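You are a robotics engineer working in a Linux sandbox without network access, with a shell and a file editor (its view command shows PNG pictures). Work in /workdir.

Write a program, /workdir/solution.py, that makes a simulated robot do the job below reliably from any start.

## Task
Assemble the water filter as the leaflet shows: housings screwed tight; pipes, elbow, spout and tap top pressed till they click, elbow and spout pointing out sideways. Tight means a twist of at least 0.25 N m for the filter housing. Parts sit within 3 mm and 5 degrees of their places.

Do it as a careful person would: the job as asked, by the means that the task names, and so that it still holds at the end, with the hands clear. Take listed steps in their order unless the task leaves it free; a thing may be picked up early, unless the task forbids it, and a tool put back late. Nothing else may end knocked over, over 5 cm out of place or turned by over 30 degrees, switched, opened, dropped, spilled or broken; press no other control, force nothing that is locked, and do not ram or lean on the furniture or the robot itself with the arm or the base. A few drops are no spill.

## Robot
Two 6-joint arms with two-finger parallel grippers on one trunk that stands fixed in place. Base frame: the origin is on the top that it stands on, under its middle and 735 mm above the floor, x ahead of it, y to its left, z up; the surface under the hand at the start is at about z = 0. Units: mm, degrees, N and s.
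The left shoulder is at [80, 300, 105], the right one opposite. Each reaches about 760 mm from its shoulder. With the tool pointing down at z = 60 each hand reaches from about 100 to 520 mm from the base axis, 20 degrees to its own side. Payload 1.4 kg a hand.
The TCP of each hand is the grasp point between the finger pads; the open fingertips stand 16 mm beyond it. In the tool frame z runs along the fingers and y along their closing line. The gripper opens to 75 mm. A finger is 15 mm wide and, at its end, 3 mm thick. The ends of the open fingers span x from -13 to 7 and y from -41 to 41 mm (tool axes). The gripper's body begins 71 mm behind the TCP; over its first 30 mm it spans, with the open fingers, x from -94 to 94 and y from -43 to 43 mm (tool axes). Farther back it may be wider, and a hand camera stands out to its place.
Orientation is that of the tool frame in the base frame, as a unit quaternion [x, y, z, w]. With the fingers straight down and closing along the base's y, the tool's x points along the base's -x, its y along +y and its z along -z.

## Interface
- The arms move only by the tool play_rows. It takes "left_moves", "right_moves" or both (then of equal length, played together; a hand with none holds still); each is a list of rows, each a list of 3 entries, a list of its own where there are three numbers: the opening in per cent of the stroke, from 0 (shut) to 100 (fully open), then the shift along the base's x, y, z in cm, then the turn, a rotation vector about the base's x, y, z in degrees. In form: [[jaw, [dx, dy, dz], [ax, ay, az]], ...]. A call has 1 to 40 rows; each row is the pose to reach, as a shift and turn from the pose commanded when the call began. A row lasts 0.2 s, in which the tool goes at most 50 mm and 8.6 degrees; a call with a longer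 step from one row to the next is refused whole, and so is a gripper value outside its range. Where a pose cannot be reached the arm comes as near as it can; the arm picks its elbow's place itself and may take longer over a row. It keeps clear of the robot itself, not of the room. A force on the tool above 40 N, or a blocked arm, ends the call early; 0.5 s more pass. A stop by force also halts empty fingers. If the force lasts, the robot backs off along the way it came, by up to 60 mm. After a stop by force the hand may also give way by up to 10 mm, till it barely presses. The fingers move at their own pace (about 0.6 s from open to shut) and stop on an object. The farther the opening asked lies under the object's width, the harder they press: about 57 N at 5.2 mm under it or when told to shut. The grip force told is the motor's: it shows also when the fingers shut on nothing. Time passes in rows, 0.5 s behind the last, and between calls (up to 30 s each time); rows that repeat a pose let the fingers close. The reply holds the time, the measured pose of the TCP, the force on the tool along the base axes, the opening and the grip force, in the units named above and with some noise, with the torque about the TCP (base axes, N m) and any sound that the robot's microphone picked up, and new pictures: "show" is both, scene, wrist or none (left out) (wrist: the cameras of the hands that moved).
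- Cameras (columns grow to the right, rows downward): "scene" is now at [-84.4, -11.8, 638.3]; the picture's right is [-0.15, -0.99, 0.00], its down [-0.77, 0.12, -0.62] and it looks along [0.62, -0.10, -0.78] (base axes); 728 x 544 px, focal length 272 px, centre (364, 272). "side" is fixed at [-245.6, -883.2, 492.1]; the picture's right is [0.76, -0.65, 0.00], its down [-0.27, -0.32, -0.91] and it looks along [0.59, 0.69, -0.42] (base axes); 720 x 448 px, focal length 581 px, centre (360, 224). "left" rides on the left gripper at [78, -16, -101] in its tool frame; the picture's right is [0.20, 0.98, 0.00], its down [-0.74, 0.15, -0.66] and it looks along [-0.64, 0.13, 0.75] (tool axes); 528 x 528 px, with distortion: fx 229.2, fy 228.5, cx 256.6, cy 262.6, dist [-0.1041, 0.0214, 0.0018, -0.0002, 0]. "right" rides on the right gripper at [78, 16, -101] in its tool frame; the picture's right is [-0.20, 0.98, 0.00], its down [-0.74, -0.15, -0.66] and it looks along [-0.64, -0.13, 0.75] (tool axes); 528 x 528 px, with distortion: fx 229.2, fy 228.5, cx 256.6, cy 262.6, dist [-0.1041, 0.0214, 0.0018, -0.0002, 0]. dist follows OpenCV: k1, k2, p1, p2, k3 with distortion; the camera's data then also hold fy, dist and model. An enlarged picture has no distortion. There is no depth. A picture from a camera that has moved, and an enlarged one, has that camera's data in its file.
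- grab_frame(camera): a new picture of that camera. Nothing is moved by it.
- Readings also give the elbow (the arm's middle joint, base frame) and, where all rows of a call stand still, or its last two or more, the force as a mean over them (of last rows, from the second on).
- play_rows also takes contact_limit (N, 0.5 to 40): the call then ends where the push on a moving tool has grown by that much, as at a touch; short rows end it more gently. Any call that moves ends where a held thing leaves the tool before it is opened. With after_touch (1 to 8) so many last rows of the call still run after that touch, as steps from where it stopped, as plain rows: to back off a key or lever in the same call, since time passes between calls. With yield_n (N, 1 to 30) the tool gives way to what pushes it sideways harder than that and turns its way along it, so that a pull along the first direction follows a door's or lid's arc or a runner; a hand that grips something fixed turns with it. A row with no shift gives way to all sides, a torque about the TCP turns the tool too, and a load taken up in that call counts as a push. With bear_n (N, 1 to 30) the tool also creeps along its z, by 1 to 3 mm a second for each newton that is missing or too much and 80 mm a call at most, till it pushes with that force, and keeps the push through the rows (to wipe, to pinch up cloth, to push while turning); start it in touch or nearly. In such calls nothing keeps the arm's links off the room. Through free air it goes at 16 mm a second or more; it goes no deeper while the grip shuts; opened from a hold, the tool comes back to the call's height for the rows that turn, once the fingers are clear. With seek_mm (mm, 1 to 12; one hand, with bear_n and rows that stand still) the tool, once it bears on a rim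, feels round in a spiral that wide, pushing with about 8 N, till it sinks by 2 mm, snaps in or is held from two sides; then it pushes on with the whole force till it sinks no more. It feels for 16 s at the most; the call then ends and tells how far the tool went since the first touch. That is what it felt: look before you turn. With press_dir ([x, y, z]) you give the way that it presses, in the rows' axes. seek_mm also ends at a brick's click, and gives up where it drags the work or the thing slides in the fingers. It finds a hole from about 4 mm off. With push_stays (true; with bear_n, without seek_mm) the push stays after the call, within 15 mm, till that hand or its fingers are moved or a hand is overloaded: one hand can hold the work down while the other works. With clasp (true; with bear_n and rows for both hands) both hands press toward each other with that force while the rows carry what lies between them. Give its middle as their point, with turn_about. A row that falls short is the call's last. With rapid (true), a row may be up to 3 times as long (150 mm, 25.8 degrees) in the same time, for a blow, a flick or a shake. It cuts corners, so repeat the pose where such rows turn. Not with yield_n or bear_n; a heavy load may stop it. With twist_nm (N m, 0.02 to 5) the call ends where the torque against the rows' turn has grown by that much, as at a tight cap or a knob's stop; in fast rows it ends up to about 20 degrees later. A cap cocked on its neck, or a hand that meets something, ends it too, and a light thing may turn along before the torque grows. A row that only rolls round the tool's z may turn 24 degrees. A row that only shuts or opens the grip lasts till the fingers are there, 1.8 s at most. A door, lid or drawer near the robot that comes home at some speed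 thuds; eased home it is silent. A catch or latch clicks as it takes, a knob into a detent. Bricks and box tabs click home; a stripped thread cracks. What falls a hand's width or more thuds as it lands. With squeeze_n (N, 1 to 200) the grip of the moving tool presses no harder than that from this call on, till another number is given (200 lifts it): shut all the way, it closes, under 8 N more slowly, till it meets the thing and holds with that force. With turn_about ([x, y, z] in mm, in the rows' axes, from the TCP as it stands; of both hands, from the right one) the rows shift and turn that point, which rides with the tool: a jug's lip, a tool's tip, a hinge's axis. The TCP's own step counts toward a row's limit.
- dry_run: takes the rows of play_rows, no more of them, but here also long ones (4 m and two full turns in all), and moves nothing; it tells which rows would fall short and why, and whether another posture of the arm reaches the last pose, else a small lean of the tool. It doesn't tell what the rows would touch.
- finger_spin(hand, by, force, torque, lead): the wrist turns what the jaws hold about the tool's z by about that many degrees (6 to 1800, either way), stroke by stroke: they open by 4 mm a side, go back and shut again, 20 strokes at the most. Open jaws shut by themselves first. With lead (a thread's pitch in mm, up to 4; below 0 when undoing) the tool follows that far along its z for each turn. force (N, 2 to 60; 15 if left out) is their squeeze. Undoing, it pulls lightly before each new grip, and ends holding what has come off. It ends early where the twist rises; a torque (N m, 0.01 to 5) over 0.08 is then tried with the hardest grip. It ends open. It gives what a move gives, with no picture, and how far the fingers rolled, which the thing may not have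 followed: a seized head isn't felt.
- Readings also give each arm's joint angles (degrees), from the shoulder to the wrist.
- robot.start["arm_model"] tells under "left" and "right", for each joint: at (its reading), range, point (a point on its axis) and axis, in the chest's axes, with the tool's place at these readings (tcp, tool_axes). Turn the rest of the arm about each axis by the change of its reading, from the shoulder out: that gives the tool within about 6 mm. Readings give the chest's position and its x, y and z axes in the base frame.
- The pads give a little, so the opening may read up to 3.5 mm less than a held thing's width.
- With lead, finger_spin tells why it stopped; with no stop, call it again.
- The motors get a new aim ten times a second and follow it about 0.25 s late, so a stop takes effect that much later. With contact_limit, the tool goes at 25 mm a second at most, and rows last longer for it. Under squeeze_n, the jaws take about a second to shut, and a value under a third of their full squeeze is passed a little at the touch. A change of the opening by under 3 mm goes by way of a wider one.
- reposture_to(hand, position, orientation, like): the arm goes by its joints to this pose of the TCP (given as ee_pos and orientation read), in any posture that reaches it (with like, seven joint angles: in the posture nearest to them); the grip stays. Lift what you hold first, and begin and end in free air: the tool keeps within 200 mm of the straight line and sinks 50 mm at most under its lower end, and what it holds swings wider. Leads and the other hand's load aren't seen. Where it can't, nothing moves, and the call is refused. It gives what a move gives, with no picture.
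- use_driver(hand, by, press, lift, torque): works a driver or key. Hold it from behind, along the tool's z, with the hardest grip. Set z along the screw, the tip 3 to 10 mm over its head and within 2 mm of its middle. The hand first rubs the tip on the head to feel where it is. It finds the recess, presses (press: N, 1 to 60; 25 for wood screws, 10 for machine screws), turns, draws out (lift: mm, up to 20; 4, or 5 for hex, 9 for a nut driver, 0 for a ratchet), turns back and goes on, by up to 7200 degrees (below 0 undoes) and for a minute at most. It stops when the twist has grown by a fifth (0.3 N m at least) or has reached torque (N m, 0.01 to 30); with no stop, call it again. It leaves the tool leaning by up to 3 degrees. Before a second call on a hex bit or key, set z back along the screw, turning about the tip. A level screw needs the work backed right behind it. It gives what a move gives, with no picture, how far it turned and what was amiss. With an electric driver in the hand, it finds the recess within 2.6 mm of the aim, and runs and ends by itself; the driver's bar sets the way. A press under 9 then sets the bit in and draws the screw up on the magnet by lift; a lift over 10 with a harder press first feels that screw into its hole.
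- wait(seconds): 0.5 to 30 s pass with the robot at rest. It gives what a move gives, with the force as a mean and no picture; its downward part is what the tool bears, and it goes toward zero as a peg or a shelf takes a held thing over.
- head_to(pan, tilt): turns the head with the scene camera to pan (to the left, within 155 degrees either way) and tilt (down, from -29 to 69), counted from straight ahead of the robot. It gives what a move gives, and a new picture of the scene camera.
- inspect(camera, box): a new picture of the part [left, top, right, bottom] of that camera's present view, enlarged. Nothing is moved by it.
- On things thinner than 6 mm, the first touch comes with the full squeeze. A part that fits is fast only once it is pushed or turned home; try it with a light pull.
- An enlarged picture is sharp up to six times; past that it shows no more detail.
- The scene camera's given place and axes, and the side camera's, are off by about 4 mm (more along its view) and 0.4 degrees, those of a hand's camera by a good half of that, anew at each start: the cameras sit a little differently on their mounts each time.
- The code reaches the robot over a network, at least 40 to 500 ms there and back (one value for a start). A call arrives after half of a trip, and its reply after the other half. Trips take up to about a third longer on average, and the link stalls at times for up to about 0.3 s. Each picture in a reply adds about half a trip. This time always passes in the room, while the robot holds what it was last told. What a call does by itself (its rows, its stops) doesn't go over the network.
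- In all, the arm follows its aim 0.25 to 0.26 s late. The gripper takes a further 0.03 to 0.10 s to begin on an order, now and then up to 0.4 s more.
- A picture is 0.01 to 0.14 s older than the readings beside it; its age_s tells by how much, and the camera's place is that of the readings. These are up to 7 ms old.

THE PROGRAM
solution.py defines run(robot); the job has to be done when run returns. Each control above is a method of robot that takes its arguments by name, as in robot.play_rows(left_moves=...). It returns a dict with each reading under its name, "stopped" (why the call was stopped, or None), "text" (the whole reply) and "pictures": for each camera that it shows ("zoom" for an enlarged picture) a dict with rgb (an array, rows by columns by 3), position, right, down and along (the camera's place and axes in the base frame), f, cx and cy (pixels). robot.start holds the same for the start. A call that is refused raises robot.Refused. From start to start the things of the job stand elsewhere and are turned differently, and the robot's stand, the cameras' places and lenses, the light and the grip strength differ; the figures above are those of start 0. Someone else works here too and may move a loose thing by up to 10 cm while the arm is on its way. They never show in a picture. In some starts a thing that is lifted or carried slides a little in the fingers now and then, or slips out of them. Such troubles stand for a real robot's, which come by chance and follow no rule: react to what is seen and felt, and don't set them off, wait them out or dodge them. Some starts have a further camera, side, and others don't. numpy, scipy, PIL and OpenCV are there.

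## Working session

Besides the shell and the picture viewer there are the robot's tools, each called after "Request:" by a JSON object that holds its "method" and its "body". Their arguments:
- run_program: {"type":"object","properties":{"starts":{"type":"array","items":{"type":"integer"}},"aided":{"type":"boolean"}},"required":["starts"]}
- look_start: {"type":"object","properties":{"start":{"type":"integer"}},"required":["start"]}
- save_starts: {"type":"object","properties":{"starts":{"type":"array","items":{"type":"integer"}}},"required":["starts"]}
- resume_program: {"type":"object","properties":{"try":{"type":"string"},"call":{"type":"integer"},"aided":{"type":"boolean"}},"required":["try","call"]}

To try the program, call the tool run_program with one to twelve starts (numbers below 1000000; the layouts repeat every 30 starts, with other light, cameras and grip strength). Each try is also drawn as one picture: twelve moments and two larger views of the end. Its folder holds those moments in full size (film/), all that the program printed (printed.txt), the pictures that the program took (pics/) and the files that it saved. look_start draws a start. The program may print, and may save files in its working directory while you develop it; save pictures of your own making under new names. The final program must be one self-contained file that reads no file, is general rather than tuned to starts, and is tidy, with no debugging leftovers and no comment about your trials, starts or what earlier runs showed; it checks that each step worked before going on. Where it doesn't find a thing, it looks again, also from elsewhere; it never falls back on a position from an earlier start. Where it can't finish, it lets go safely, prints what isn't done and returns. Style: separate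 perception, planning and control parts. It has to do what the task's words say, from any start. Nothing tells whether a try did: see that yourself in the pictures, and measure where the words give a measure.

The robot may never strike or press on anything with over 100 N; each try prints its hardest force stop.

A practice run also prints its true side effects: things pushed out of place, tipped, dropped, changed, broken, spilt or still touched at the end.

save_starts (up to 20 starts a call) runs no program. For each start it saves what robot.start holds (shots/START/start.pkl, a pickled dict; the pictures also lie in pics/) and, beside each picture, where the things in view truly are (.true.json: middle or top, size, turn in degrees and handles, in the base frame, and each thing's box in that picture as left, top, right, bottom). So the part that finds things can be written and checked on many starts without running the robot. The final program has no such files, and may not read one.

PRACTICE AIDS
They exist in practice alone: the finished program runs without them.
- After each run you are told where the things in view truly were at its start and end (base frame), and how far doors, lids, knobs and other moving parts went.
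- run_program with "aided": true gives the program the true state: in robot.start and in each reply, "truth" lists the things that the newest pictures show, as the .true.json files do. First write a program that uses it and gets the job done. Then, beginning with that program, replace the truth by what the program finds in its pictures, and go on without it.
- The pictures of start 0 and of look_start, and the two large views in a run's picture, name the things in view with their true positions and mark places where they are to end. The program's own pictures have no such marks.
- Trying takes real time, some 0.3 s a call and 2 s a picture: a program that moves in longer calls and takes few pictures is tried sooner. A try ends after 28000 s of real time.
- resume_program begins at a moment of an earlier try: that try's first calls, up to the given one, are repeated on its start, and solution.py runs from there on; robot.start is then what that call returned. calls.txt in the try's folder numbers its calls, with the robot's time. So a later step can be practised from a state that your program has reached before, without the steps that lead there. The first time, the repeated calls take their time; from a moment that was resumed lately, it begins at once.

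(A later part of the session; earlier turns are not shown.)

Request:
{"method": "run_program", "body": {"starts": [1,2,6,7,10,14,15,17], "aided": true}}

```text
start 1: the program ran to its end; ended at 1086 s after 765 calls; force stops 0; side effects: none; picture: runs/016_start1/film.png
truly, at the start (base frame, mm): filter base middle [350.0, 102.0, 43.0], turned -90.0 degrees; red seal ring middle [270.0, -123.0, 23.0], turned -90.0 degrees; white sediment cartridge middle [231.0, 523.0, 62.0], turned 135.0 degrees; grey top guide middle [222.0, 321.0, 24.0], turned 90.0 degrees; red seal ring middle [270.0, -208.0, 23.0], turned -90.0 degrees; black carbon cartridge middle [524.0, 209.0, 62.0], turned -4.0 degrees; grey top guide middle [176.0, 217.0, 12.0], turned 104.0 degrees; red seal ring middle [270.0, -293.0, 23.0], turned -90.0 degrees; orange resin cartridge middle [196.0, 439.0, 50.0], turned -143.0 degrees; grey top guide middle [397.0, 493.0, 24.0], turned 118.0 degrees; chrome trim ring middle [481.0, 28.0, 18.0], turned 151.0 degrees; filter housing middle [407.0, 591.0, 60.0], turned 45.0 degrees; filter housing middle [505.0, 515.0, 72.0], turned -100.0 degrees; filter housing middle [513.0, 278.0, 72.0], turned -77.0 degrees; blue link pipe middle [191.0, 171.0, 18.0], turned -131.0 degrees; blue link pipe middle [332.0, -150.0, 24.0], turned 17.0 degrees
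truly, at the end (base frame, mm): filter base middle [350.0, 102.0, 43.0], turned -90.0 degrees; red seal ring middle [270.0, -123.0, 23.0], turned -90.0 degrees; white sediment cartridge middle [231.0, 523.0, 62.0], turned 135.0 degrees; grey top guide middle [222.0, 321.0, 24.0], turned 90.0 degrees; red seal ring middle [270.0, -208.0, 23.0], turned -90.0 degrees; black carbon cartridge middle [524.0, 209.0, 62.0], turned -4.0 degrees; grey top guide middle [176.0, 217.0, 12.0], turned 104.0 degrees; red seal ring middle [293.0, -296.0, 21.0], turned -106.0 degrees; orange resin cartridge middle [196.0, 439.0, 50.0], turned -143.0 degrees; grey top guide middle [397.0, 493.0, 24.0], turned 118.0 degrees; chrome trim ring middle [379.0, -33.0, 53.0], turned 120.0 degrees; filter housing middle [407.0, 591.0, 60.0], turned 45.0 degrees; filter housing middle [505.0, 515.0, 72.0], turned -100.0 degrees; filter housing middle [513.0, 278.0, 72.0], turned -77.0 degrees; blue link pipe middle [364.0, 355.0, 19.0], turned 31.0 degrees; blue link pipe middle [332.0, -150.0, 24.0], turned 17.0 degrees
failed [12] last 12
failed [14, 16] last 16

start 2: the program ran to its end; ended at 548 s after 394 calls; force stops 0; side effects: none; picture: runs/016_start2/film.png
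truly, at the start (base frame, mm): filter base middle [350.0, 102.0, 43.0], turned -90.0 degrees; red seal ring middle [270.0, -123.0, 23.0], turned -90.0 degrees; white sediment cartridge middle [541.0, 506.0, 62.0], turned -109.0 degrees; grey top guide middle [338.0, 464.0, 24.0], turned 71.0 degrees; red seal ring middle [270.0, -208.0, 23.0], turned -90.0 degrees; black carbon cartridge middle [228.0, 129.0, 62.0], turned -123.0 degrees; grey top guide middle [226.0, 213.0, 24.0], turned -158.0 degrees; red seal ring middle [270.0, -293.0, 23.0], turned -90.0 degrees; orange resin cartridge middle [152.0, 415.0, 18.0], turned 90.0 degrees; grey top guide middle [443.0, 593.0, 12.0], turned -28.0 degrees; chrome trim ring middle [464.0, -305.0, 18.0], turned -170.0 degrees; filter housing middle [188.0, 339.0, 60.0], turned -23.0 degrees; filter housing middle [537.0, 195.0, 72.0], turned 128.0 degrees; filter housing middle [535.0, 423.0, 72.0], turned -173.0 degrees; blue link pipe middle [188.0, -150.0, 18.0], turned 125.0 degrees; blue link pipe middle [434.0, -239.0, 30.0], turned 7.0 degrees
truly, at the end (base frame, mm): filter base middle [350.0, 102.0, 43.0], turned -90.0 degrees; red seal ring middle [270.0, -123.0, 23.0], turned -90.0 degrees; white sediment cartridge middle [541.0, 506.0, 62.0], turned -109.0 degrees; grey top guide middle [338.0, 464.0, 24.0], turned 72.0 degrees; red seal ring middle [270.0, -208.0, 23.0], turned -90.0 degrees; black carbon cartridge middle [228.0, 129.0, 62.0], turned -123.0 degrees; grey top guide middle [226.0, 213.0, 24.0], turned -158.0 degrees; red seal ring middle [270.0, -293.0, 23.0], turned -90.0 degrees; orange resin cartridge middle [152.0, 415.0, 18.0], turned 90.0 degrees; grey top guide middle [443.0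, 593.0, 12.0], turned -28.0 degrees; chrome trim ring middle [380.0, -33.0, 53.0], turned 41.0 degrees; filter housing middle [188.0, 339.0, 60.0], turned -23.0 degrees; filter housing middle [537.0, 195.0, 72.0], turned 128.0 degrees; filter housing middle [535.0, 423.0, 72.0], turned -173.0 degrees; blue link pipe middle [306.0, 169.0, 65.0], turned 90.0 degrees; blue link pipe middle [434.0, -239.0, 30.0], turned 7.0 degrees
failed [] last 12
failed [] last 16

start 6: the program ran to its end; ended at 864 s after 541 calls; force stops 0; side effects: none; picture: runs/016_start6/film.png
truly, at the start (base frame, mm): filter base middle [265.0, -55.0, 41.0], turned 166.0 degrees; red seal ring middle [220.0, -273.0, 23.0], turned -90.0 degrees; white sediment cartridge middle [136.0, 204.0, 50.0], turned -120.0 degrees; grey top guide middle [328.0, 293.0, 24.0], turned -139.0 degrees; red seal ring middle [220.0, -358.0, 23.0], turned -90.0 degrees; black carbon cartridge middle [479.0, 264.0, 62.0], turned 99.0 degrees; grey top guide middle [251.0, 138.0, 24.0], turned -158.0 degrees; red seal ring middle [220.0, -443.0, 23.0], turned -90.0 degrees; orange resin cartridge middle [352.0, 89.0, 62.0], turned 155.0 degrees; grey top guide middle [129.0, 362.0, 12.0], turned -78.0 degrees; chrome trim ring middle [395.0, -383.0, 18.0], turned -90.0 degrees; filter housing middle [378.0, 461.0, 28.0], turned 180.0 degrees; filter housing middle [208.0, 481.0, 28.0], turned 1.0 degrees; filter housing middle [356.0, 190.0, 72.0], turned -7.0 degrees; blue link pipe middle [305.0, -283.0, 30.0], turned -90.0 degrees; blue link pipe middle [323.0, -442.0, 30.0], turned -66.0 degrees
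truly, at the end (base frame, mm): filter base middle [346.0, -22.0, 43.0], turned 158.0 degrees; red seal ring middle [250.0, -265.0, 23.0], turned -90.0 degrees; white sediment cartridge middle [136.0, 204.0, 50.0], turned -120.0 degrees; grey top guide middle [359.0, 302.0, 24.0], turned -138.0 degrees; red seal ring middle [250.0, -350.0, 23.0], turned -90.0 degrees; black carbon cartridge middle [511.0, 273.0, 62.0], turned 99.0 degrees; grey top guide middle [284.0, 148.0, 24.0], turned -158.0 degrees; red seal ring middle [250.0, -435.0, 23.0], turned -90.0 degrees; orange resin cartridge middle [383.0, 98.0, 62.0], turned 155.0 degrees; grey top guide middle [129.0, 362.0, 12.0], turned -78.0 degrees; chrome trim ring middle [210.0, 0.0, 53.0], turned 7.0 degrees; filter housing middle [383.0, 471.0, 28.0], turned -180.0 degrees; filter housing middle [208.0, 481.0, 28.0], turned 1.0 degrees; filter housing middle [387.0, 199.0, 72.0], turned -7.0 degrees; blue link pipe middle [335.0, -275.0, 30.0], turned -90.0 degrees; blue link pipe middle [425.0, -6.0, 65.0], turned -21.0 degrees
failed [] last 12
failed [14] last 16

start 7: the program ran to its end; ended at 809 s after 690 calls; force stops 0; side effects: none; picture: runs/016_start7/film.png
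truly, at the start (base frame, mm): filter base middle [276.0, 14.0, 40.0], turned 2.0 degrees; red seal ring middle [270.0, -123.0, 23.0], turned -90.0 degrees; white sediment cartridge middle [151.0, 129.0, 18.0], turned -87.0 degrees; grey top guide middle [194.0, 358.0, 12.0], turned -119.0 degrees; red seal ring middle [270.0, -208.0, 23.0], turned -90.0 degrees; black carbon cartridge middle [289.0, 127.0, 62.0], turned -55.0 degrees; grey top guide middle [416.0, 388.0, 24.0], turned 60.0 degrees; red seal ring middle [270.0, -293.0, 23.0], turned -90.0 degrees; orange resin cartridge middle [514.0, 507.0, 62.0], turned -2.0 degrees; grey top guide middle [542.0, 383.0, 24.0], turned 26.0 degrees; chrome trim ring middle [150.0, -362.0, 6.0], turned 24.0 degrees; filter housing middle [411.0, 541.0, 72.0], turned 14.0 degrees; filter housing middle [425.0, 311.0, 72.0], turned 168.0 degrees; filter housing middle [285.0, 586.0, 60.0], turned -55.0 degrees; blue link pipe middle [427.0, -318.0, 30.0], turned 170.0 degrees; blue link pipe middle [498.0, -109.0, 30.0], turned 80.0 degrees
truly, at the end (base frame, mm): filter base middle [275.0, 14.0, 40.0], turned 2.0 degrees; red seal ring middle [270.0, -123.0, 23.0], turned -90.0 degrees; white sediment cartridge middle [151.0, 129.0, 18.0], turned -87.0 degrees; grey top guide middle [194.0, 358.0, 12.0], turned -119.0 degrees; red seal ring middle [270.0, -207.0, 23.0], turned -90.0 degrees; black carbon cartridge middle [289.0, 127.0, 62.0], turned -55.0 degrees; grey top guide middle [416.0, 388.0, 24.0], turned 60.0 degrees; red seal ring middle [264.0, -306.0, 21.0], turned -83.0 degrees; orange resin cartridge middle [514.0, 507.0, 62.0], turned -2.0 degrees; grey top guide middle [542.0, 383.0, 24.0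], turned 26.0 degrees; chrome trim ring middle [409.0, 47.0, 53.0], turned 26.0 degrees; filter housing middle [411.0, 541.0, 72.0], turned 14.0 degrees; filter housing middle [425.0, 311.0, 72.0], turned 168.0 degrees; filter housing middle [285.0, 586.0, 60.0], turned -55.0 degrees; blue link pipe middle [208.0, -32.0, 62.0], turned -178.0 degrees; blue link pipe middle [498.0, -109.0, 30.0], turned 80.0 degrees
failed [] last 12
failed [14, 16] last 16

start 10: the program ran to its end; ended at 716 s after 516 calls; force stops 0; side effects: none; picture: runs/016_start10/film.png
truly, at the start (base frame, mm): filter base middle [350.0, 102.0, 43.0], turned -90.0 degrees; red seal ring middle [270.0, -123.0, 23.0], turned -90.0 degrees; white sediment cartridge middle [183.0, 396.0, 50.0], turned -153.0 degrees; grey top guide middle [545.0, 459.0, 24.0], turned 153.0 degrees; red seal ring middle [270.0, -208.0, 23.0], turned -90.0 degrees; black carbon cartridge middle [222.0, 228.0, 62.0], turned 153.0 degrees; grey top guide middle [263.0, 452.0, 24.0], turned 83.0 degrees; red seal ring middle [270.0, -293.0, 23.0], turned -90.0 degrees; orange resin cartridge middle [414.0, 310.0, 62.0], turned -18.0 degrees; grey top guide middle [518.0, 352.0, 24.0], turned 165.0 degrees; chrome trim ring middle [373.0, -265.0, 18.0], turned -146.0 degrees; filter housing middle [463.0, 497.0, 72.0], turned -94.0 degrees; filter housing middle [183.0, 510.0, 60.0], turned 100.0 degrees; filter housing middle [282.0, 547.0, 72.0], turned 168.0 degrees; blue link pipe middle [453.0, -115.0, 30.0], turned -10.0 degrees; blue link pipe middle [381.0, -383.0, 7.0], turned 68.0 degrees
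truly, at the end (base frame, mm): filter base middle [350.0, 102.0, 43.0], turned -90.0 degrees; red seal ring middle [270.0, -123.0, 23.0], turned -90.0 degrees; white sediment cartridge middle [183.0, 396.0, 50.0], turned -153.0 degrees; grey top guide middle [545.0, 459.0, 24.0], turned 153.0 degrees; red seal ring middle [270.0, -208.0, 23.0], turned -90.0 degrees; black carbon cartridge middle [167.0, 228.0, 18.0], turned 90.0 degrees; grey top guide middle [263.0, 452.0, 24.0], turned 84.0 degrees; red seal ring middle [270.0, -293.0, 23.0], turned -90.0 degrees; orange resin cartridge middle [414.0, 310.0, 62.0], turned -18.0 degrees; grey top guide middle [518.0, 352.0, 24.0], turned 165.0 degrees; chrome trim ring middle [380.0, -33.0, 53.0], turned 169.0 degrees; filter housing middle [463.0, 497.0, 72.0], turned -94.0 degrees; filter housing middle [183.0, 510.0, 60.0], turned 100.0 degrees; filter housing middle [282.0, 547.0, 72.0], turned 168.0 degrees; blue link pipe middle [306.0, 169.0, 65.0], turned -90.0 degrees; blue link pipe middle [381.0, -383.0, 7.0], turned 68.0 degrees
failed [] last 12
failed [16] last 16

start 14: the program ran to its end; ended at 724 s after 429 calls; force stops 0; side effects: none; picture: runs/016_start14/film.png
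truly, at the start (base frame, mm): filter base middle [350.0, -98.0, 43.0], turned -90.0 degrees; red seal ring middle [270.0, -323.0, 23.0], turned -90.0 degrees; white sediment cartridge middle [183.0, 282.0, 50.0], turned 155.0 degrees; grey top guide middle [437.0, 313.0, 24.0], turned 69.0 degrees; red seal ring middle [270.0, -408.0, 23.0], turned -90.0 degrees; black carbon cartridge middle [310.0, 315.0, 62.0], turned 60.0 degrees; grey top guide middle [404.0, 160.0, 24.0], turned 13.0 degrees; red seal ring middle [270.0, -493.0, 23.0], turned -90.0 degrees; orange resin cartridge middle [279.0, 395.0, 50.0], turned -93.0 degrees; grey top guide middle [200.0, 203.0, 12.0], turned 139.0 degrees; chrome trim ring middle [498.0, -603.0, 6.0], turned -135.0 degrees; filter housing middle [509.0, 40.0, 72.0], turned 156.0 degrees; filter housing middle [183.0, 50.0, 60.0], turned -154.0 degrees; filter housing middle [534.0, 207.0, 72.0], turned 73.0 degrees; blue link pipe middle [465.0, -205.0, 30.0], turned -98.0 degrees; blue link pipe middle [496.0, -336.0, 30.0], turned 104.0 degrees
truly, at the end (base frame, mm): filter base middle [350.0, -98.0, 43.0], turned -90.0 degrees; red seal ring middle [270.0, -323.0, 23.0], turned -90.0 degrees; white sediment cartridge middle [183.0, 282.0, 50.0], turned 155.0 degrees; grey top guide middle [437.0, 313.0, 24.0], turned 69.0 degrees; red seal ring middle [270.0, -408.0, 23.0], turned -90.0 degrees; black carbon cartridge middle [310.0, 315.0, 62.0], turned 60.0 degrees; grey top guide middle [404.0, 160.0, 24.0], turned 13.0 degrees; red seal ring middle [270.0, -493.0, 23.0], turned -90.0 degrees; orange resin cartridge middle [279.0, 395.0, 50.0], turned -93.0 degrees; grey top guide middle [200.0, 203.0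, 12.0], turned 139.0 degrees; chrome trim ring middle [380.0, -232.0, 53.0], turned -180.0 degrees; filter housing middle [509.0, 40.0, 72.0], turned 156.0 degrees; filter housing middle [183.0, 50.0, 60.0], turned -154.0 degrees; filter housing middle [534.0, 207.0, 72.0], turned 73.0 degrees; blue link pipe middle [306.0, -31.0, 65.0], turned -90.0 degrees; blue link pipe middle [496.0, -336.0, 30.0], turned 104.0 degrees
failed [] last 12
failed [14] last 16

start 15: the program ran to its end; ended at 931 s after 472 calls; force stops 0; side effects: none; picture: runs/016_start15/film.png
truly, at the start (base frame, mm): filter base middle [544.0, 95.0, 43.0], turned 179.0 degrees; red seal ring middle [270.0, -223.0, 23.0], turned -90.0 degrees; white sediment cartridge middle [247.0, 37.0, 62.0], turned 62.0 degrees; grey top guide middle [377.0, 475.0, 12.0], turned 81.0 degrees; red seal ring middle [270.0, -308.0, 23.0], turned -90.0 degrees; black carbon cartridge middle [300.0, 385.0, 62.0], turned -12.0 degrees; red seal ring middle [270.0, -393.0, 23.0], turned -90.0 degrees; orange resin cartridge middle [310.0, 160.0, 62.0], turned 10.0 degrees; grey top guide middle [540.0, 289.0, 24.0], turned -151.0 degrees; chrome trim ring middle [168.0, -269.0, 6.0], turned -168.0 degrees; filter housing middle [219.0, 531.0, 28.0], turned -162.0 degrees; filter housing middle [445.0, 312.0, 72.0], turned -90.0 degrees; filter housing middle [518.0, 221.0, 72.0], turned 3.0 degrees; blue link pipe middle [401.0, -94.0, 30.0], turned -29.0 degrees; blue link pipe middle [328.0, 17.0, 30.0], turned 0.0 degrees; green inlet elbow middle [487.0, -403.0, 19.0], turned -125.0 degrees
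truly, at the end (base frame, mm): filter base middle [544.0, 95.0, 43.0], turned 179.0 degrees; red seal ring middle [270.0, -223.0, 23.0], turned -90.0 degrees; white sediment cartridge middle [247.0, 37.0, 62.0], turned 62.0 degrees; grey top guide middle [377.0, 475.0, 12.0], turned 81.0 degrees; red seal ring middle [270.0, -308.0, 23.0], turned -90.0 degrees; black carbon cartridge middle [300.0, 385.0, 62.0], turned -12.0 degrees; grey top guide middle [514.0, 407.0, 24.0], turned 160.0 degrees; red seal ring middle [270.0, -393.0, 23.0], turned -90.0 degrees; orange resin cartridge middle [310.0, 160.0, 62.0], turned 10.0 degrees; grey top guide middle [540.0, 289.0, 24.0], turned -150.0 degrees; chrome trim ring middle [146.0, -57.0, 6.0], turned -123.0 degrees; filter housing middle [219.0, 531.0, 28.0], turned -162.0 degrees; filter housing middle [445.0, 312.0, 72.0], turned -90.0 degrees; filter housing middle [518.0, 221.0, 72.0], turned 3.0 degrees; blue link pipe middle [355.0, -233.0, 30.0], turned -89.0 degrees; blue link pipe middle [612.0, 138.0, 65.0], turned -1.0 degrees
failed [] last 12
failed [14, 15] last 16

start 17: the program ran to its end; ended at 724 s after 494 calls; force stops 0; side effects: none; picture: runs/016_start17/film.png
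truly, at the start (base frame, mm): filter base middle [263.0, -126.0, 40.0], turned -176.0 degrees; red seal ring middle [270.0, -423.0, 23.0], turned -90.0 degrees; white sediment cartridge middle [198.0, 246.0, 50.0], turned -153.0 degrees; grey top guide middle [380.0, 264.0, 11.0], turned -52.0 degrees; red seal ring middle [270.0, -508.0, 23.0], turned -90.0 degrees; black carbon cartridge middle [409.0, 69.0, 62.0], turned 57.0 degrees; grey top guide middle [508.0, 133.0, 24.0], turned -161.0 degrees; red seal ring middle [270.0, -593.0, 23.0], turned -90.0 degrees; orange resin cartridge middle [184.0, 62.0, 50.0], turned 112.0 degrees; grey top guide middle [170.0, 145.0, 12.0], turned -172.0 degrees; chrome trim ring middle [142.0, -397.0, 6.0], turned 42.0 degrees; filter housing middle [397.0, 176.0, 72.0], turned 17.0 degrees; filter housing middle [541.0, 213.0, 72.0], turned -19.0 degrees; filter housing middle [539.0, 62.0, 72.0], turned -62.0 degrees; blue link pipe middle [417.0, -683.0, 18.0], turned -140.0 degrees; blue link pipe middle [180.0, -256.0, 18.0], turned 104.0 degrees
truly, at the end (base frame, mm): filter base middle [263.0, -126.0, 40.0], turned -176.0 degrees; red seal ring middle [270.0, -423.0, 23.0], turned -90.0 degrees; white sediment cartridge middle [198.0, 246.0, 50.0], turned -153.0 degrees; grey top guide middle [380.0, 264.0, 11.0], turned -51.0 degrees; red seal ring middle [270.0, -508.0, 23.0], turned -90.0 degrees; black carbon cartridge middle [409.0, 69.0, 62.0], turned 57.0 degrees; grey top guide middle [508.0, 133.0, 24.0], turned -161.0 degrees; red seal ring middle [270.0, -593.0, 23.0], turned -90.0 degrees; orange resin cartridge middle [184.0, 62.0, 50.0], turned 112.0 degrees; grey top guide middle [170.0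, 145.0, 12.0], turned -172.0 degrees; chrome trim ring middle [142.0, -397.0, 6.0], turned 42.0 degrees; filter housing middle [397.0, 176.0, 72.0], turned 17.0 degrees; filter housing middle [541.0, 213.0, 72.0], turned -19.0 degrees; filter housing middle [539.0, 62.0, 72.0], turned -62.0 degrees; blue link pipe middle [417.0, -683.0, 18.0], turned -140.0 degrees; blue link pipe middle [327.0, -78.0, 64.0], turned -175.0 degrees
failed [] last 12
failed [15] last 16
```

```bash
cd /workdir && ls runs | tail -20 && cat exp/t4.py && wc -l src/*.py && for s in 1 2 6 7 10 14 15 17; do echo "== $s"; grep -E "OFFSET|TOLD|TWISTED|VIA|STEP|FAIL" runs/016_start$s/log.txt | cut -c1-200 | head -30; done
```

```text
015_start0
015_start1
015_start15
015_start17
015_start2
015_start3
015_start4
015_start5
015_start6
015_start7
015_start8
015_start9
016_start1
016_start10
016_start14
016_start15
016_start17
016_start2
016_start6
016_start7
import ctypes, fcntl, random, traceback
ctypes.CDLL('libc.so.6').mallopt(-3, 1 << 20)
_survey = Eyes.survey
def _locked(self, *a, **k):
    files = [open(f'/tmp/survey{i}.lock', 'w') for i in range(4)]
    for f in files:
        try: fcntl.flock(f, fcntl.LOCK_EX | fcntl.LOCK_NB); break
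        except OSError: pass
    else: fcntl.flock(random.choice(files), fcntl.LOCK_EX)
    try: return _survey(self, *a, **k)
    finally: [f.close() for f in files]
Eyes.survey = _locked
def things(tap):
    t = tap.truth
    if t is None: return []
    if isinstance(t, dict): t = t.get('things', None) or sum([v['things'] if isinstance(v, dict) else v for v in t.values() if isinstance(v, (dict, list))], [])
    return [e for e in t if isinstance(e, dict) and 'centre' in e]
def verdict(job, tap):
    seen = {}
    for x in (-130, 0, 135):
        job.eyes.scene_zoom(apply(job.world.base, np.array(list(itertools.product((x - 45, x + 45), (-70, 60), (0, 110))))))
        seen.update({(e['name'], tuple(e['centre'])): e for e in things(tap)})
    base = [e for e in seen.values() if e['name'] == 'filter base']
    if not base: return log('no truth', str(tap.truth)[:300])
    B = pose(position=base[0]['centre']) @ turn(2, base[0]['yaw'] * DEG)
    log('TRUTH base', base[0]['centre'], base[0]['yaw'], base[0]['tilt'], '|', ' | '.join(f"{e['name'].split()[-1][:5]} {apply(inverse(B), np.array(e['centre'])).round().astype(int).tolist()} y{wrap((e['yaw'] - base[0]['yaw']) * DEG) / DEG:.0f} t{e['tilt']}" for e in sorted(seen.values(), key=lambda e: e['name']) if e is not base[0]))
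def steps(job, tap, order):
    failed, t0 = [], tap.time
    for k in order:
        kind, place = STEPS[k]
        log("STEP", k, kind.name, now()); checkpoint(job, globals())
        tap.deadline = min(tap.time + (260 if kind in (HOUSING, ELBOW, SPOUT) or k == 0 else 170), t0 + 2500)
        try: done = job.fit(kind, place)
        except TimeoutError: done = False
        except Exception: done = False; log(traceback.format_exc())
        if not done:
            failed.append(k); log("FAILED", k); tap.deadline = tap.time + 90
            try: job.leave()
            except Exception: log(traceback.format_exc()); break
            if len(failed) > 2 or tap.time > t0 + 2500: break
    tap.deadline = 1e9
    job.leave()
    log("END", now()); print('failed', failed, 'last', k)

import pickle
def ticket():
    with open('/tmp/ticket','a+') as f:
        fcntl.flock(f, fcntl.LOCK_EX); f.write('x'); f.flush(); f.seek(0); return len(f.read()) - 1
def probe(job, tap, n, count):
    rng = np.random.default_rng(n); W = World(shift(450, 0, 12)); W.set_base(shift(650, 0, 48.7)); out = []
    class A:
        def __init__(s, h): s.hand, s.q = h, PARKED
        def kinematics(s): return Kinematics(s.hand, np.eye(4), np.zeros(6))
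    arms = {h: A(h) for h in HANDS}
    while len(out) < count:
        kind = [TRIM, GUIDE, SEDIMENT, TAP][rng.integers(4)]; side = rng.choice([-1, 1])
        T = shift(rng.uniform(125, 180), side * rng.uniform(225, 385), 0.0); p = Part(kind, T); W.parts = [p]
        R = Router(W, arms, p, None, slack=1.0)
        for h, o in R.first.items():
            if not len(o.ids): continue
            some = rng.permutation(len(o.ids))[:500]; tools = o.tool(some); g = o.grasps.subset(o.ids[some]); a = o.around
            pts = apply(tools, hand_points(h, opening_for(g.width))); rad = HAND[:, 3] + HAND[:, 5]
            ok = a.floors.gaps(pts + BRUSH[:, None] * EZ, rad).min(1) > -1
            score = np.where(ok, np.minimum(a.hand_gaps(tools, opening_for(g.width)), a.arm_gaps(o.q[some].astype(float)) - 5), -99)
            for k in np.argsort(-score)[:12][::4]:
                if not -32 < score[k] < 6: continue
                arm = job.arms[h]; q = solve_joints(h, tools[k])[0]; up = q.copy(); up[1] -= 0.35; up[2] -= 0.25 * (q[2] > 2)
                qs = np.r_[np.linspace(PARKED, up, 9)[1:], np.linspace(up, q, 5)[1:]]
                jaw = float(opening_for(g.width[k])) / 0.75
                moves = [[jaw, (d[:3] / 10).tolist(), (d[3:] / DEG).tolist()] for d in (difference(M, forward(h, PARKED)) for M in forward(h, qs))]
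                try: r = tap._r.dry_run(**{h + '_moves': moves})
                except tap.Refused as e: r = {'text': 'REFUSED ' + str(e)}
                out.append((h, q, jaw, kind.name, T[:3, 3], score[k], r['text'][:700]))
    pickle.dump(out, open('probe.pkl', 'wb'))
def told(job, tap, part, label):
    job.eyes.scene_zoom(part.middle + np.array(list(itertools.product((-12, 12), repeat=3))))
    th = things(tap); base = [e for e in th if e['name'] == 'filter base']
    log('TOLD', label, [(e['name'][-9:], e['centre'], e['yaw'], e['tilt']) for e in th if e['name'] == 'filter base' or e['name'].split()[-1] in part.kind.name], 'believed', math.atan2(job.world.base[1, 0], job.world.base[0, 0]) / DEG)
def via_holder(job, kind):
    orig, hands = Router.add_stops, job.hands
    def only(self):
        for socket in self.world.sockets(self.kind):
            if not self.world.over_base(socket[:3, 3]) and set(self.world.intruders(self.kind, socket)) <= {self.part}:
                for yaw in [0.0] if kind is PIPE else np.arange(12) * 30 * DEG:
                    options = {hand: self.seat_options(hand, socket @ turn(2, yaw)) for hand in HANDS}
                    self.stops.append([options, options])
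    Router.add_stops = only
    try:
        route = job.cheapest([(p, None) for p in job.world.loose(kind)], 0.0); log('VIA', kind.name, route is not None, now())
        if route:
            part, _, leg = route; hands.pick(part, hands.approach(part, leg, None)); leg = job.onward(None)
            if leg.seated:
                hands.seat(leg); hands.let_go(); told(job, job.robot, part, 'holder')
                job.hidden = [p for p in job.world.loose(kind) if p is not part]
                for p in job.hidden: p.misses = 1
    finally: Router.add_stops = orig
    return True
def run(robot):
    n = ticket(); tap = Tap(robot); job = Job(tap); job.begin(52.0); hands = job.hands
    for arm in job.arms.values(): hands.park(arm)
    try: probe(job, tap, n, 130)
    except Exception: log(traceback.format_exc())
    offset = [8, 15, 30, -12, -8, 20, -25, 45][n % 8] * DEG; log('OFFSET', offset / DEG)
    for k in (14, 16): STEPS[k] = (STEPS[k][0], STEPS[k][1] @ turn(2, offset))
    seat = hands.seat
    def seat_and_twist(leg):
        seat(leg)
        if leg.final and hands.held.kind in (ELBOW, SPOUT):
            arm, part = hands.holder, hands.held; arm.relax(); frame = job.world.base @ hands.place; part.T = hands.held_pose()
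            told(job, tap, part, 'clicked'); start = arm.tool
            try: arm.follow(frame @ turn(2, np.linspace(0, -offset, 8)[1:]) @ inverse(frame) @ arm.tool)
            except Trouble as e: log('twist trouble', e)
            log('TWISTED', difference(arm.tool, start)[3:] / DEG, arm.width, arm.heard); arm.relax(); told(job, tap, part, 'twisted')
    Hands.seat_plain = Hands.seat; hands.__dict__['seat'] = seat_and_twist
    global checkpoint
    checkpoint = lambda *a: None
    for kind, order in ((PIPE, [12]), (ELBOW, [14, 15, 16])):
        tap.deadline = tap.time + 120
        try:
            if not job.attempt(via_holder, job, kind): job.attempt(job.recover)
        except TimeoutError: pass
        except Exception: log(traceback.format_exc())
        steps(job, tap, order)
    for p in job.world.parts:
        if p.place is not None: told(job, tap, p, 'end')
    55 src/devlog.py
   184 src/s10_geometry.py
   221 src/s20_shapes.py
   245 src/s25_catalogue.py
   299 src/s30_vision.py
   465 src/s40_finding.py
   135 src/s50_calibration.py
   478 src/s60_grasps.py
   110 src/s65_paths.py
   209 src/s70_arm.py
   256 src/s80_eyes.py
   441 src/s85_hands.py
   230 src/s90_job.py
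  3328 total
== 1
OFFSET 30.00
VIA link pipe False [call 109 t 324 cpu 49 mem 330]
STEP 12 link pipe [call 109 t 324 cpu 49 mem 330]
FAILED 12
VIA elbow True [call 195 t 528 cpu 79 mem 330]
STEP 14 elbow [call 214 t 558 cpu 84 mem 330]
FAILED 14
STEP 15 trim ring [call 349 t 850 cpu 149 mem 330]
STEP 16 spout [call 387 t 909 cpu 158 mem 330]
FAILED 16
TOLD end ((lter base (350.00 102.00 43.00) -90.00 0) (seal ring (270.00 -123.00 23.00) -90.00 0) (seal ring (270.00 -208.00 23.00) -90.00 0) (seal ring (293.00 -296.00 21.00) -106.00 167) (trim ring (
== 2
OFFSET -25.00
VIA link pipe True [call 32 t 90 cpu 32 mem 319]
TOLD holder ((lter base (350.00 102.00 43.00) -90.00 0) (link pipe (355.00 -133.00 30.00) 91.00 0) (link pipe (434.00 -239.00 30.00) 7.00 0)) believed -90.11
STEP 12 link pipe [call 50 t 140 cpu 33 mem 319]
VIA elbow True [call 70 t 178 cpu 38 mem 319]
STEP 14 elbow [call 87 t 203 cpu 42 mem 319]
TOLD clicked ((lter base (350.00 102.00 43.00) -90.00 0)) believed -89.98
TWISTED [0.18 -0.54 24.9] 13.70 (snap pop)
TOLD twisted ((lter base (350.00 102.00 43.00) -90.00 0)) believed -89.98
STEP 15 trim ring [call 170 t 393 cpu 75 mem 319]
STEP 16 spout [call 193 t 434 cpu 77 mem 319]
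TOLD clicked ((lter base (350.00 102.00 43.00) -90.00 0)) believed -90.03
TWISTED [0.63 0.05 24.2] 8.90 (snap)
TOLD twisted ((lter base (350.00 102.00 43.00) -90.00 0)) believed -90.03
TOLD end ((lter base (350.00 102.00 43.00) -90.00 0) (link pipe (306.00 169.00 65.00) 90.00 0) (link pipe (434.00 -239.00 30.00) 7.00 0)) believed -89.56
TOLD end ((lter base (350.00 102.00 43.00) -90.00 0)) believed -89.56
TOLD end ((lter base (350.00 102.00 43.00) -90.00 0) (seal ring (270.00 -123.00 23.00) -90.00 0) (seal ring (270.00 -208.00 23.00) -90.00 0) (seal ring (270.00 -293.00 23.00) -90.00 0) (trim ring (380
TOLD end ((lter base (350.00 102.00 43.00) -90.00 0)) believed -89.56
== 6
OFFSET 45.00
VIA link pipe True [call 84 t 258 cpu 51 mem 317]
TOLD holder ((lter base (265.00 -55.00 41.00) 166.00 1) (link pipe (305.00 -283.00 30.00) -90.00 0) (link pipe (305.00 -368.00 30.00) -89.00 0)) believed 166.26
STEP 12 link pipe [call 101 t 308 cpu 52 mem 317]
VIA elbow False [call 123 t 344 cpu 56 mem 317]
STEP 14 elbow [call 123 t 344 cpu 56 mem 317]
FAILED 14
STEP 15 trim ring [call 258 t 610 cpu 103 mem 317]
STEP 16 spout [call 277 t 646 cpu 105 mem 317]
TOLD clicked ((lter base (265.00 -55.00 41.00) 166.00 1)) believed 166.33
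TWISTED [-0.85 -2.21 -31.2] 9.30 (snap)
TOLD clicked ((lter base (350.00 -4.00 43.00) 152.00 0)) believed 151.66
TWISTED [1.27 -0.16 -36.1] 8.80 (pop snap)
TOLD twisted ((lter base (347.00 -18.00 43.00) 157.00 0)) believed 151.66
TOLD end ((lter base (346.00 -22.00 43.00) 158.00 0) (link pipe (335.00 -275.00 30.00) -90.00 0) (link pipe (425.00 -6.00 65.00) -21.00 0)) believed 151.66
TOLD end ((lter base (346.00 -22.00 43.00) 158.00 0) (seal ring (250.00 -265.00 23.00) -90.00 0) (seal ring (250.00 -350.00 23.00) -90.00 0) (seal ring (250.00 -435.00 23.00) -90.00 0) (trim ring (210
TOLD end ((lter base (346.00 -22.00 43.00) 158.00 0)) believed 151.66
== 7
OFFSET -8.00
VIA link pipe True [call 56 t 156 cpu 38 mem 327]
TOLD holder ((lter base (276.00 14.00 40.00) 2.00 1) (link pipe (355.00 -218.00 30.00) 91.00 0) (link pipe (498.00 -109.00 30.00) 80.00 0)) believed 1.91
STEP 12 link pipe [call 73 t 203 cpu 39 mem 327]
VIA elbow True [call 94 t 240 cpu 44 mem 327]
TOLD holder ((lter base (275.00 14.00 40.00) 2.00 1)) believed 1.99
STEP 14 elbow [call 124 t 294 cpu 48 mem 327]
FAILED 14
STEP 15 trim ring [call 298 t 592 cpu 78 mem 327]
STEP 16 spout [call 316 t 625 cpu 81 mem 327]
FAILED 16
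TOLD end ((lter base (275.00 14.00 40.00) 2.00 1) (link pipe (208.00 -32.00 62.00) -178.00 1) (link pipe (498.00 -109.00 30.00) 80.00 0)) believed 2.00
TOLD end ((lter base (275.00 14.00 40.00) 2.00 1) (seal ring (270.00 -123.00 23.00) -90.00 0) (seal ring (270.00 -207.00 23.00) -90.00 0) (seal ring (264.00 -306.00 21.00) -83.00 13) (trim ring (409.0
== 10
OFFSET 20.00
VIA link pipe True [call 14 t 13 cpu 27 mem 327]
TOLD holder ((lter base (350.00 102.00 43.00) -90.00 0) (link pipe (354.00 -132.00 30.00) -90.00 0) (link pipe (381.00 -383.00 7.00) 68.00 90)) believed -90.06
STEP 12 link pipe [call 47 t 122 cpu 30 mem 327]
VIA elbow True [call 70 t 170 cpu 40 mem 327]
TOLD holder ((lter base (350.00 102.00 43.00) -90.00 0)) believed -90.02
STEP 14 elbow [call 88 t 205 cpu 44 mem 327]
TOLD clicked ((lter base (350.00 102.00 43.00) -90.00 0)) believed -89.95
TWISTED [11.1 -0.39 -20.7] 32.30 (snap pop)
TOLD twisted ((lter base (350.00 102.00 43.00) -90.00 0)) believed -89.95
STEP 15 trim ring [call 190 t 422 cpu 99 mem 327]
STEP 16 spout [call 207 t 451 cpu 101 mem 327]
FAILED 16
TOLD end ((lter base (350.00 102.00 43.00) -90.00 0)) believed -89.82
TOLD end ((lter base (350.00 102.00 43.00) -90.00 0) (link pipe (306.00 169.00 65.00) -90.00 0) (link pipe (381.00 -383.00 7.00) 68.00 90)) believed -89.82
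TOLD end ((lter base (350.00 102.00 43.00) -90.00 0) (seal ring (270.00 -123.00 23.00) -90.00 0) (seal ring (270.00 -208.00 23.00) -90.00 0) (seal ring (270.00 -293.00 23.00) -90.00 0) (trim ring (380
== 14
OFFSET -12.00
VIA link pipe True [call 33 t 113 cpu 36 mem 314]
TOLD holder ((lter base (350.00 -98.00 43.00) -90.00 0) (link pipe (355.00 -333.00 30.00) -89.00 0) (link pipe (496.00 -336.00 30.00) 104.00 0)) believed -89.97
STEP 12 link pipe [call 50 t 174 cpu 37 mem 314]
VIA elbow False [call 73 t 215 cpu 42 mem 314]
STEP 14 elbow [call 73 t 215 cpu 42 mem 314]
FAILED 14
STEP 15 trim ring [call 181 t 483 cpu 120 mem 326]
STEP 16 spout [call 199 t 514 cpu 122 mem 326]
TOLD clicked ((lter base (350.00 -98.00 43.00) -90.00 0)) believed -90.13
TWISTED [0.31 0.30 11.6] 8.90 (snap)
TOLD twisted ((lter base (350.00 -98.00 43.00) -90.00 0)) believed -90.13
TOLD end ((lter base (350.00 -98.00 43.00) -90.00 0) (link pipe (306.00 -31.00 65.00) -90.00 0) (link pipe (496.00 -336.00 30.00) 104.00 0)) believed -90.02
TOLD end ((lter base (350.00 -98.00 43.00) -90.00 0) (seal ring (270.00 -323.00 23.00) -90.00 0) (seal ring (270.00 -408.00 23.00) -90.00 0) (seal ring (270.00 -493.00 23.00) -90.00 0) (trim ring (380
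TOLD end ((lter base (350.00 -98.00 43.00) -90.00 0)) believed -90.02
== 15
OFFSET 15.00
VIA link pipe True [call 32 t 108 cpu 35 mem 330]
TOLD holder ((lter base (544.00 95.00 43.00) 179.00 0) (link pipe (355.00 -233.00 30.00) -89.00 0) (link pipe (328.00 17.00 30.00) 0.00 0)) believed 179.44
STEP 12 link pipe [call 50 t 221 cpu 37 mem 330]
VIA elbow True [call 109 t 357 cpu 46 mem 330]
STEP 14 elbow [call 130 t 394 cpu 55 mem 330]
FAILED 14
STEP 15 trim ring [call 228 t 664 cpu 102 mem 330]
FAILED 15
STEP 16 spout [call 309 t 862 cpu 128 mem 330]
TOLD clicked ((lter base (544.00 95.00 43.00) 179.00 0)) believed 179.59
TWISTED [0.78 -0.47 -14.5] 9.10 (snap)
TOLD twisted ((lter base (544.00 95.00 43.00) 179.00 0)) believed 179.59
TOLD end ((lter base (544.00 95.00 43.00) 179.00 0) (link pipe (355.00 -233.00 30.00) -89.00 0) (link pipe (612.00 138.00 65.00) -1.00 0)) believed 179.63
TOLD end ((lter base (544.00 95.00 43.00) 179.00 0)) believed 179.63
== 17
OFFSET 8.00
VIA link pipe True [call 54 t 155 cpu 43 mem 327]
STEP 12 link pipe [call 73 t 195 cpu 45 mem 327]
VIA elbow False [call 129 t 290 cpu 52 mem 327]
STEP 14 elbow [call 129 t 290 cpu 52 mem 327]
TOLD clicked ((lter base (263.00 -126.00 40.00) -176.00 1)) believed -175.86
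TWISTED [0.18 0.13 -7.64] 31.80 (snap pop)
TOLD twisted ((lter base (263.00 -126.00 40.00) -176.00 1)) believed -175.86
STEP 15 trim ring [call 187 t 411 cpu 73 mem 327]
FAILED 15
STEP 16 spout [call 289 t 589 cpu 115 mem 327]
TOLD clicked ((lter base (263.00 -126.00 40.00) -176.00 1)) believed -176.26
TWISTED [0.43 -1.01 -6.68] 23.50 (snap)
TOLD twisted ((lter base (263.00 -126.00 40.00) -176.00 1)) believed -176.26
TOLD end ((lter base (263.00 -126.00 40.00) -176.00 1)) believed -176.10
TOLD end ((lter base (263.00 -126.00 40.00) -176.00 1) (link pipe (417.00 -683.00 18.00) -140.00 0) (link pipe (327.00 -78.00 64.00) -175.00 1)) believed -176.10
TOLD end ((lter base (263.00 -126.00 40.00) -176.00 1)) believed -176.10
```

```bash
cd /workdir && cat exp/sl.sh; W=170 exp/sl.sh 016_start2 14 'patterns' | head -150
```

```text
#!/bin/bash
# sl.sh run_start step [pattern to drop]
awk -v k=$2 '/^STEP/{on=($2==k)} on' /workdir/runs/$1/log.txt | grep -vE "${3:-glide|tiles|   tilt}" | cut -c1-${W:-150}
STEP 14 elbow [call 87 t 203 cpu 42 mem 319]
  leg right 22.28 stop tilt 3 > 4 w 34.40 at [466.8 -203.5 16.7] [call 87 t 203 cpu 44 mem 319]
   look prior 0.64 46.34 ((0.67 46.47))
   sight 0.61 chi 0 [0.87 0.80 -1.54] [-1.22 0.42 0.08] #41
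   examined elbow (1.17) moved [1.61 2.19 -1.30] 6.57
   glide [-0.06 0.51 0.07] dq [-0.05 -0.23 0.34 0.30 -0.10 0.28]
   glide [-0.41 0.82 1.42] dq [0.01 -0.03 -0.32 -0.41 -0.30 -0.09]
   gripped 31.50 of 34.40
   slipped? (0.32 0.32 0.25 0.44)
   held 0.44 [2.78 -1.58 -6.97] [-14.5 6.33 0.45] #42
  onward 20.73 stop [186.1 -172.8 5.78] [0.22 -0.97 0.11]
   slipped? (0.36 0.36 0.30 0.30 0.26 0.31 0.28 0.25)
   held 0.36 [0.12 -0.64 0.25] [-2.04 -2.82 -0.96] #43
   glide [-0.83 -1.20 -2.66] dq [0.25 0.29 0.53 0.45 -0.23 0.14]
   glide [0.52 0.17 -0.48] dq [-0.08 0.12 -0.02 0.16 0.17 -0.01]
  leg right 16.72 stop tilt 23 > 67 w 34.40 at [174.7 -155.0 6.65] [call 102 t 248 cpu 55 mem 319]
   look prior 0.80 78.07 ((0.82 78.92) (0.61 34.97))
   sight 0.70 chi 2 [0.12 0.04 0.45] [-0.65 -0.76 0.28] #44
   examined elbow (1.46) moved [-1.14 6.44 -0.75] 2.93
   glide [-1.47 0.56 0.39] dq [-0.43 -0.22 0.09 -0.02 0.03 -0.04]
   glide [0.41 -0.58 1.71] dq [0.30 -0.11 -0.39 -0.64 -0.22 -0.06]
   gripped 32.30 of 34.40
   held 0.72 [0.87 -0.67 -0.23] [2.40 1.72 1.09] #45
  onward 14.43 stop [308.7 242.1 47.5] [-0.00 -0.00 1.00]
   held 0.61 [-0.31 -0.52 0.77] [0.29 -0.76 -0.41] #46
   sight 0.69 chi 2 [0.52 -0.80 -0.20] [0.23 -0.06 -0.18] #47
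  at [-0.56 -0.70 31.3]
   glide [2.62 -1.02 -2.58] dq [0.23 -0.57 -0.67 -0.52 -0.10 0.10]
   glide [-0.36 -1.29 -2.39] dq [-0.00 0.16 0.70 0.04 -0.05 -0.33]
   held 0.59 [-0.16 0.10 0.01] [-0.03 -0.23 -0.09] #48
   sight 0.60 chi 7 [0.18 -0.39 0.10] [0.13 0.18 0.00] #49
  at [1.00 -0.42 15.8]
   glide [1.26 -0.23 0.22] dq [0.02 0.36 1.05 1.23 0.51 0.13]
  entered [0.09 1.61 7.53] of 10.60
  down [-0.03 1.88 2.95]
  leg right 19.47 stop tilt 45 > 45 w 14.84 at [309.2 231.6 66.1] [call 122 t 293 cpu 64 mem 319]
   sight 0.66 chi 1 [0.02 0.39 -0.00] [-0.08 0.15 -0.03] #50
   look prior 0.58 28.09 ((0.58 28.10))
   socketed #51
   examined elbow (1.06) moved [2.31 0.24 1.23] 4.63
   glide [2.40 1.03 9.99] dq [-0.10 -0.83 0.11 0.38 0.12 -0.15]
   glide [0.13 2.39 -1.10] dq [0.07 0.58 0.78 -0.07 -0.04 0.09]
   glide [-1.27 0.60 0.19] dq [0.10 0.16 0.42 -0.40 -0.03 0.03]
   gripped 13.40 of 14.84
   held 0.64 [-0.57 -1.80 -1.92] [-1.78 -3.10 -1.64] #52
  onward 16.40 stop [358.3 -237.2 12.6] [0.00 -0.00 1.00]
   held 0.51 [-0.67 1.24 2.09] [-0.02 -0.19 -0.03] #53
   sight 0.39 chi 1 [0.86 -0.63 0.75] [-0.08 0.07 -0.14] #54
  at [-3.72 0.55 20.7]
   glide [-3.34 -1.50 -4.08] dq [-0.24 0.22 0.72 0.08 0.09 -0.09]
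   glide [0.62 0.12 0.69] dq [-0.02 0.14 -0.30 -0.27 -0.10 -0.21]
   held 0.56 [-0.25 -0.15 -0.09] [0.16 0.39 -0.19] #55
   sight 0.50 chi 2 [0.02 1.66 0.13] [-0.09 -0.10 -0.61] #56
  at [1.68 -2.35 16.9]
   glide [0.65 0.31 0.00] dq [0.14 0.01 -0.09 0.11 0.20 0.00]
  entered [0.72 0.19 7.08] of 10.60
  down [1.28 0.55 5.08]
  leg right 5.47 final tilt 45 > 45 w 14.84 at [358.5 -246.1 30.8] [call 141 t 337 cpu 72 mem 319]
   sight 0.60 chi 3 [0.46 -0.18 2.19] [0.03 -0.60 -0.06] #57
   look prior 0.41 11.44 ()
   socketed #58
   sight 0.70 chi 6 [0.57 -1.45 1.54] [-0.13 -0.32 -1.00] #59
   look prior 0.52 27.98 ((0.67 39.74) (0.52 28.15) (0.50 24.21))
   socketed #60
   examined elbow (0.74 1.23) moved [0.19 -4.17 -1.89] 8.40
   glide [0.43 1.86 0.56] dq [-0.28 -0.04 -0.03 0.03 -0.12 -0.59]
   glide [0.24 -0.54 -0.42] dq [0.08 -0.27 0.46 0.71 -0.02 0.51]
   gripped 13.70 of 14.84
   held 0.60 [-3.61 -0.31 0.81] [-0.63 5.25 0.79] #61
  onward 4.23 final [308.9 241.4 47.6] [-0.00 0.01 1.00]
   held 0.69 [-0.18 0.23 1.23] [-0.09 -0.13 -0.01] #62
  at [3.24 1.14 22.6]
   glide [0.68 -1.06 0.27] dq [0.07 -0.10 0.07 -0.15 -0.04 0.11]
   held 0.56 [-0.25 -0.18 -0.27] [0.25 0.06 -0.11] #63
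  at [1.17 1.06 16.2]
   glide [-0.19 1.01 2.41] dq [-0.01 -0.25 0.23 0.51 0.19 0.07]
  entered [-1.35 -0.11 9.64] of 10.60
  push 3.50 [-0.38 -0.73 4.24] read [2.10 5.50 1.60] 13.70
  down [-1.49 0.38 2.93]
   TEXT 161 (heard: snap)
  push 5.00 [-1.41 -1.10 -0.80] read [3.00 2.80 9.40] 13.70
TOLD clicked ((lter base (350.00 102.00 43.00) -90.00 0)) believed -89.98
   TEXT 164 (heard: pop)
TWISTED [0.18 -0.54 24.9] 13.70 (snap pop)
   TEXT 165 (heard: snap)
TOLD twisted ((lter base (350.00 102.00 43.00) -90.00 0)) believed -89.98
   sight 0.55 chi 2 [0.27 0.28 1.71] [0.06 -0.16 -0.06] #64
  SITS elbow 0.33 [-0.17 -0.22 0.59 0.35] free 0.42 [-1.17 -0.75 -0.76 5.37] z 0.32 [0.68 0.70] #65
```

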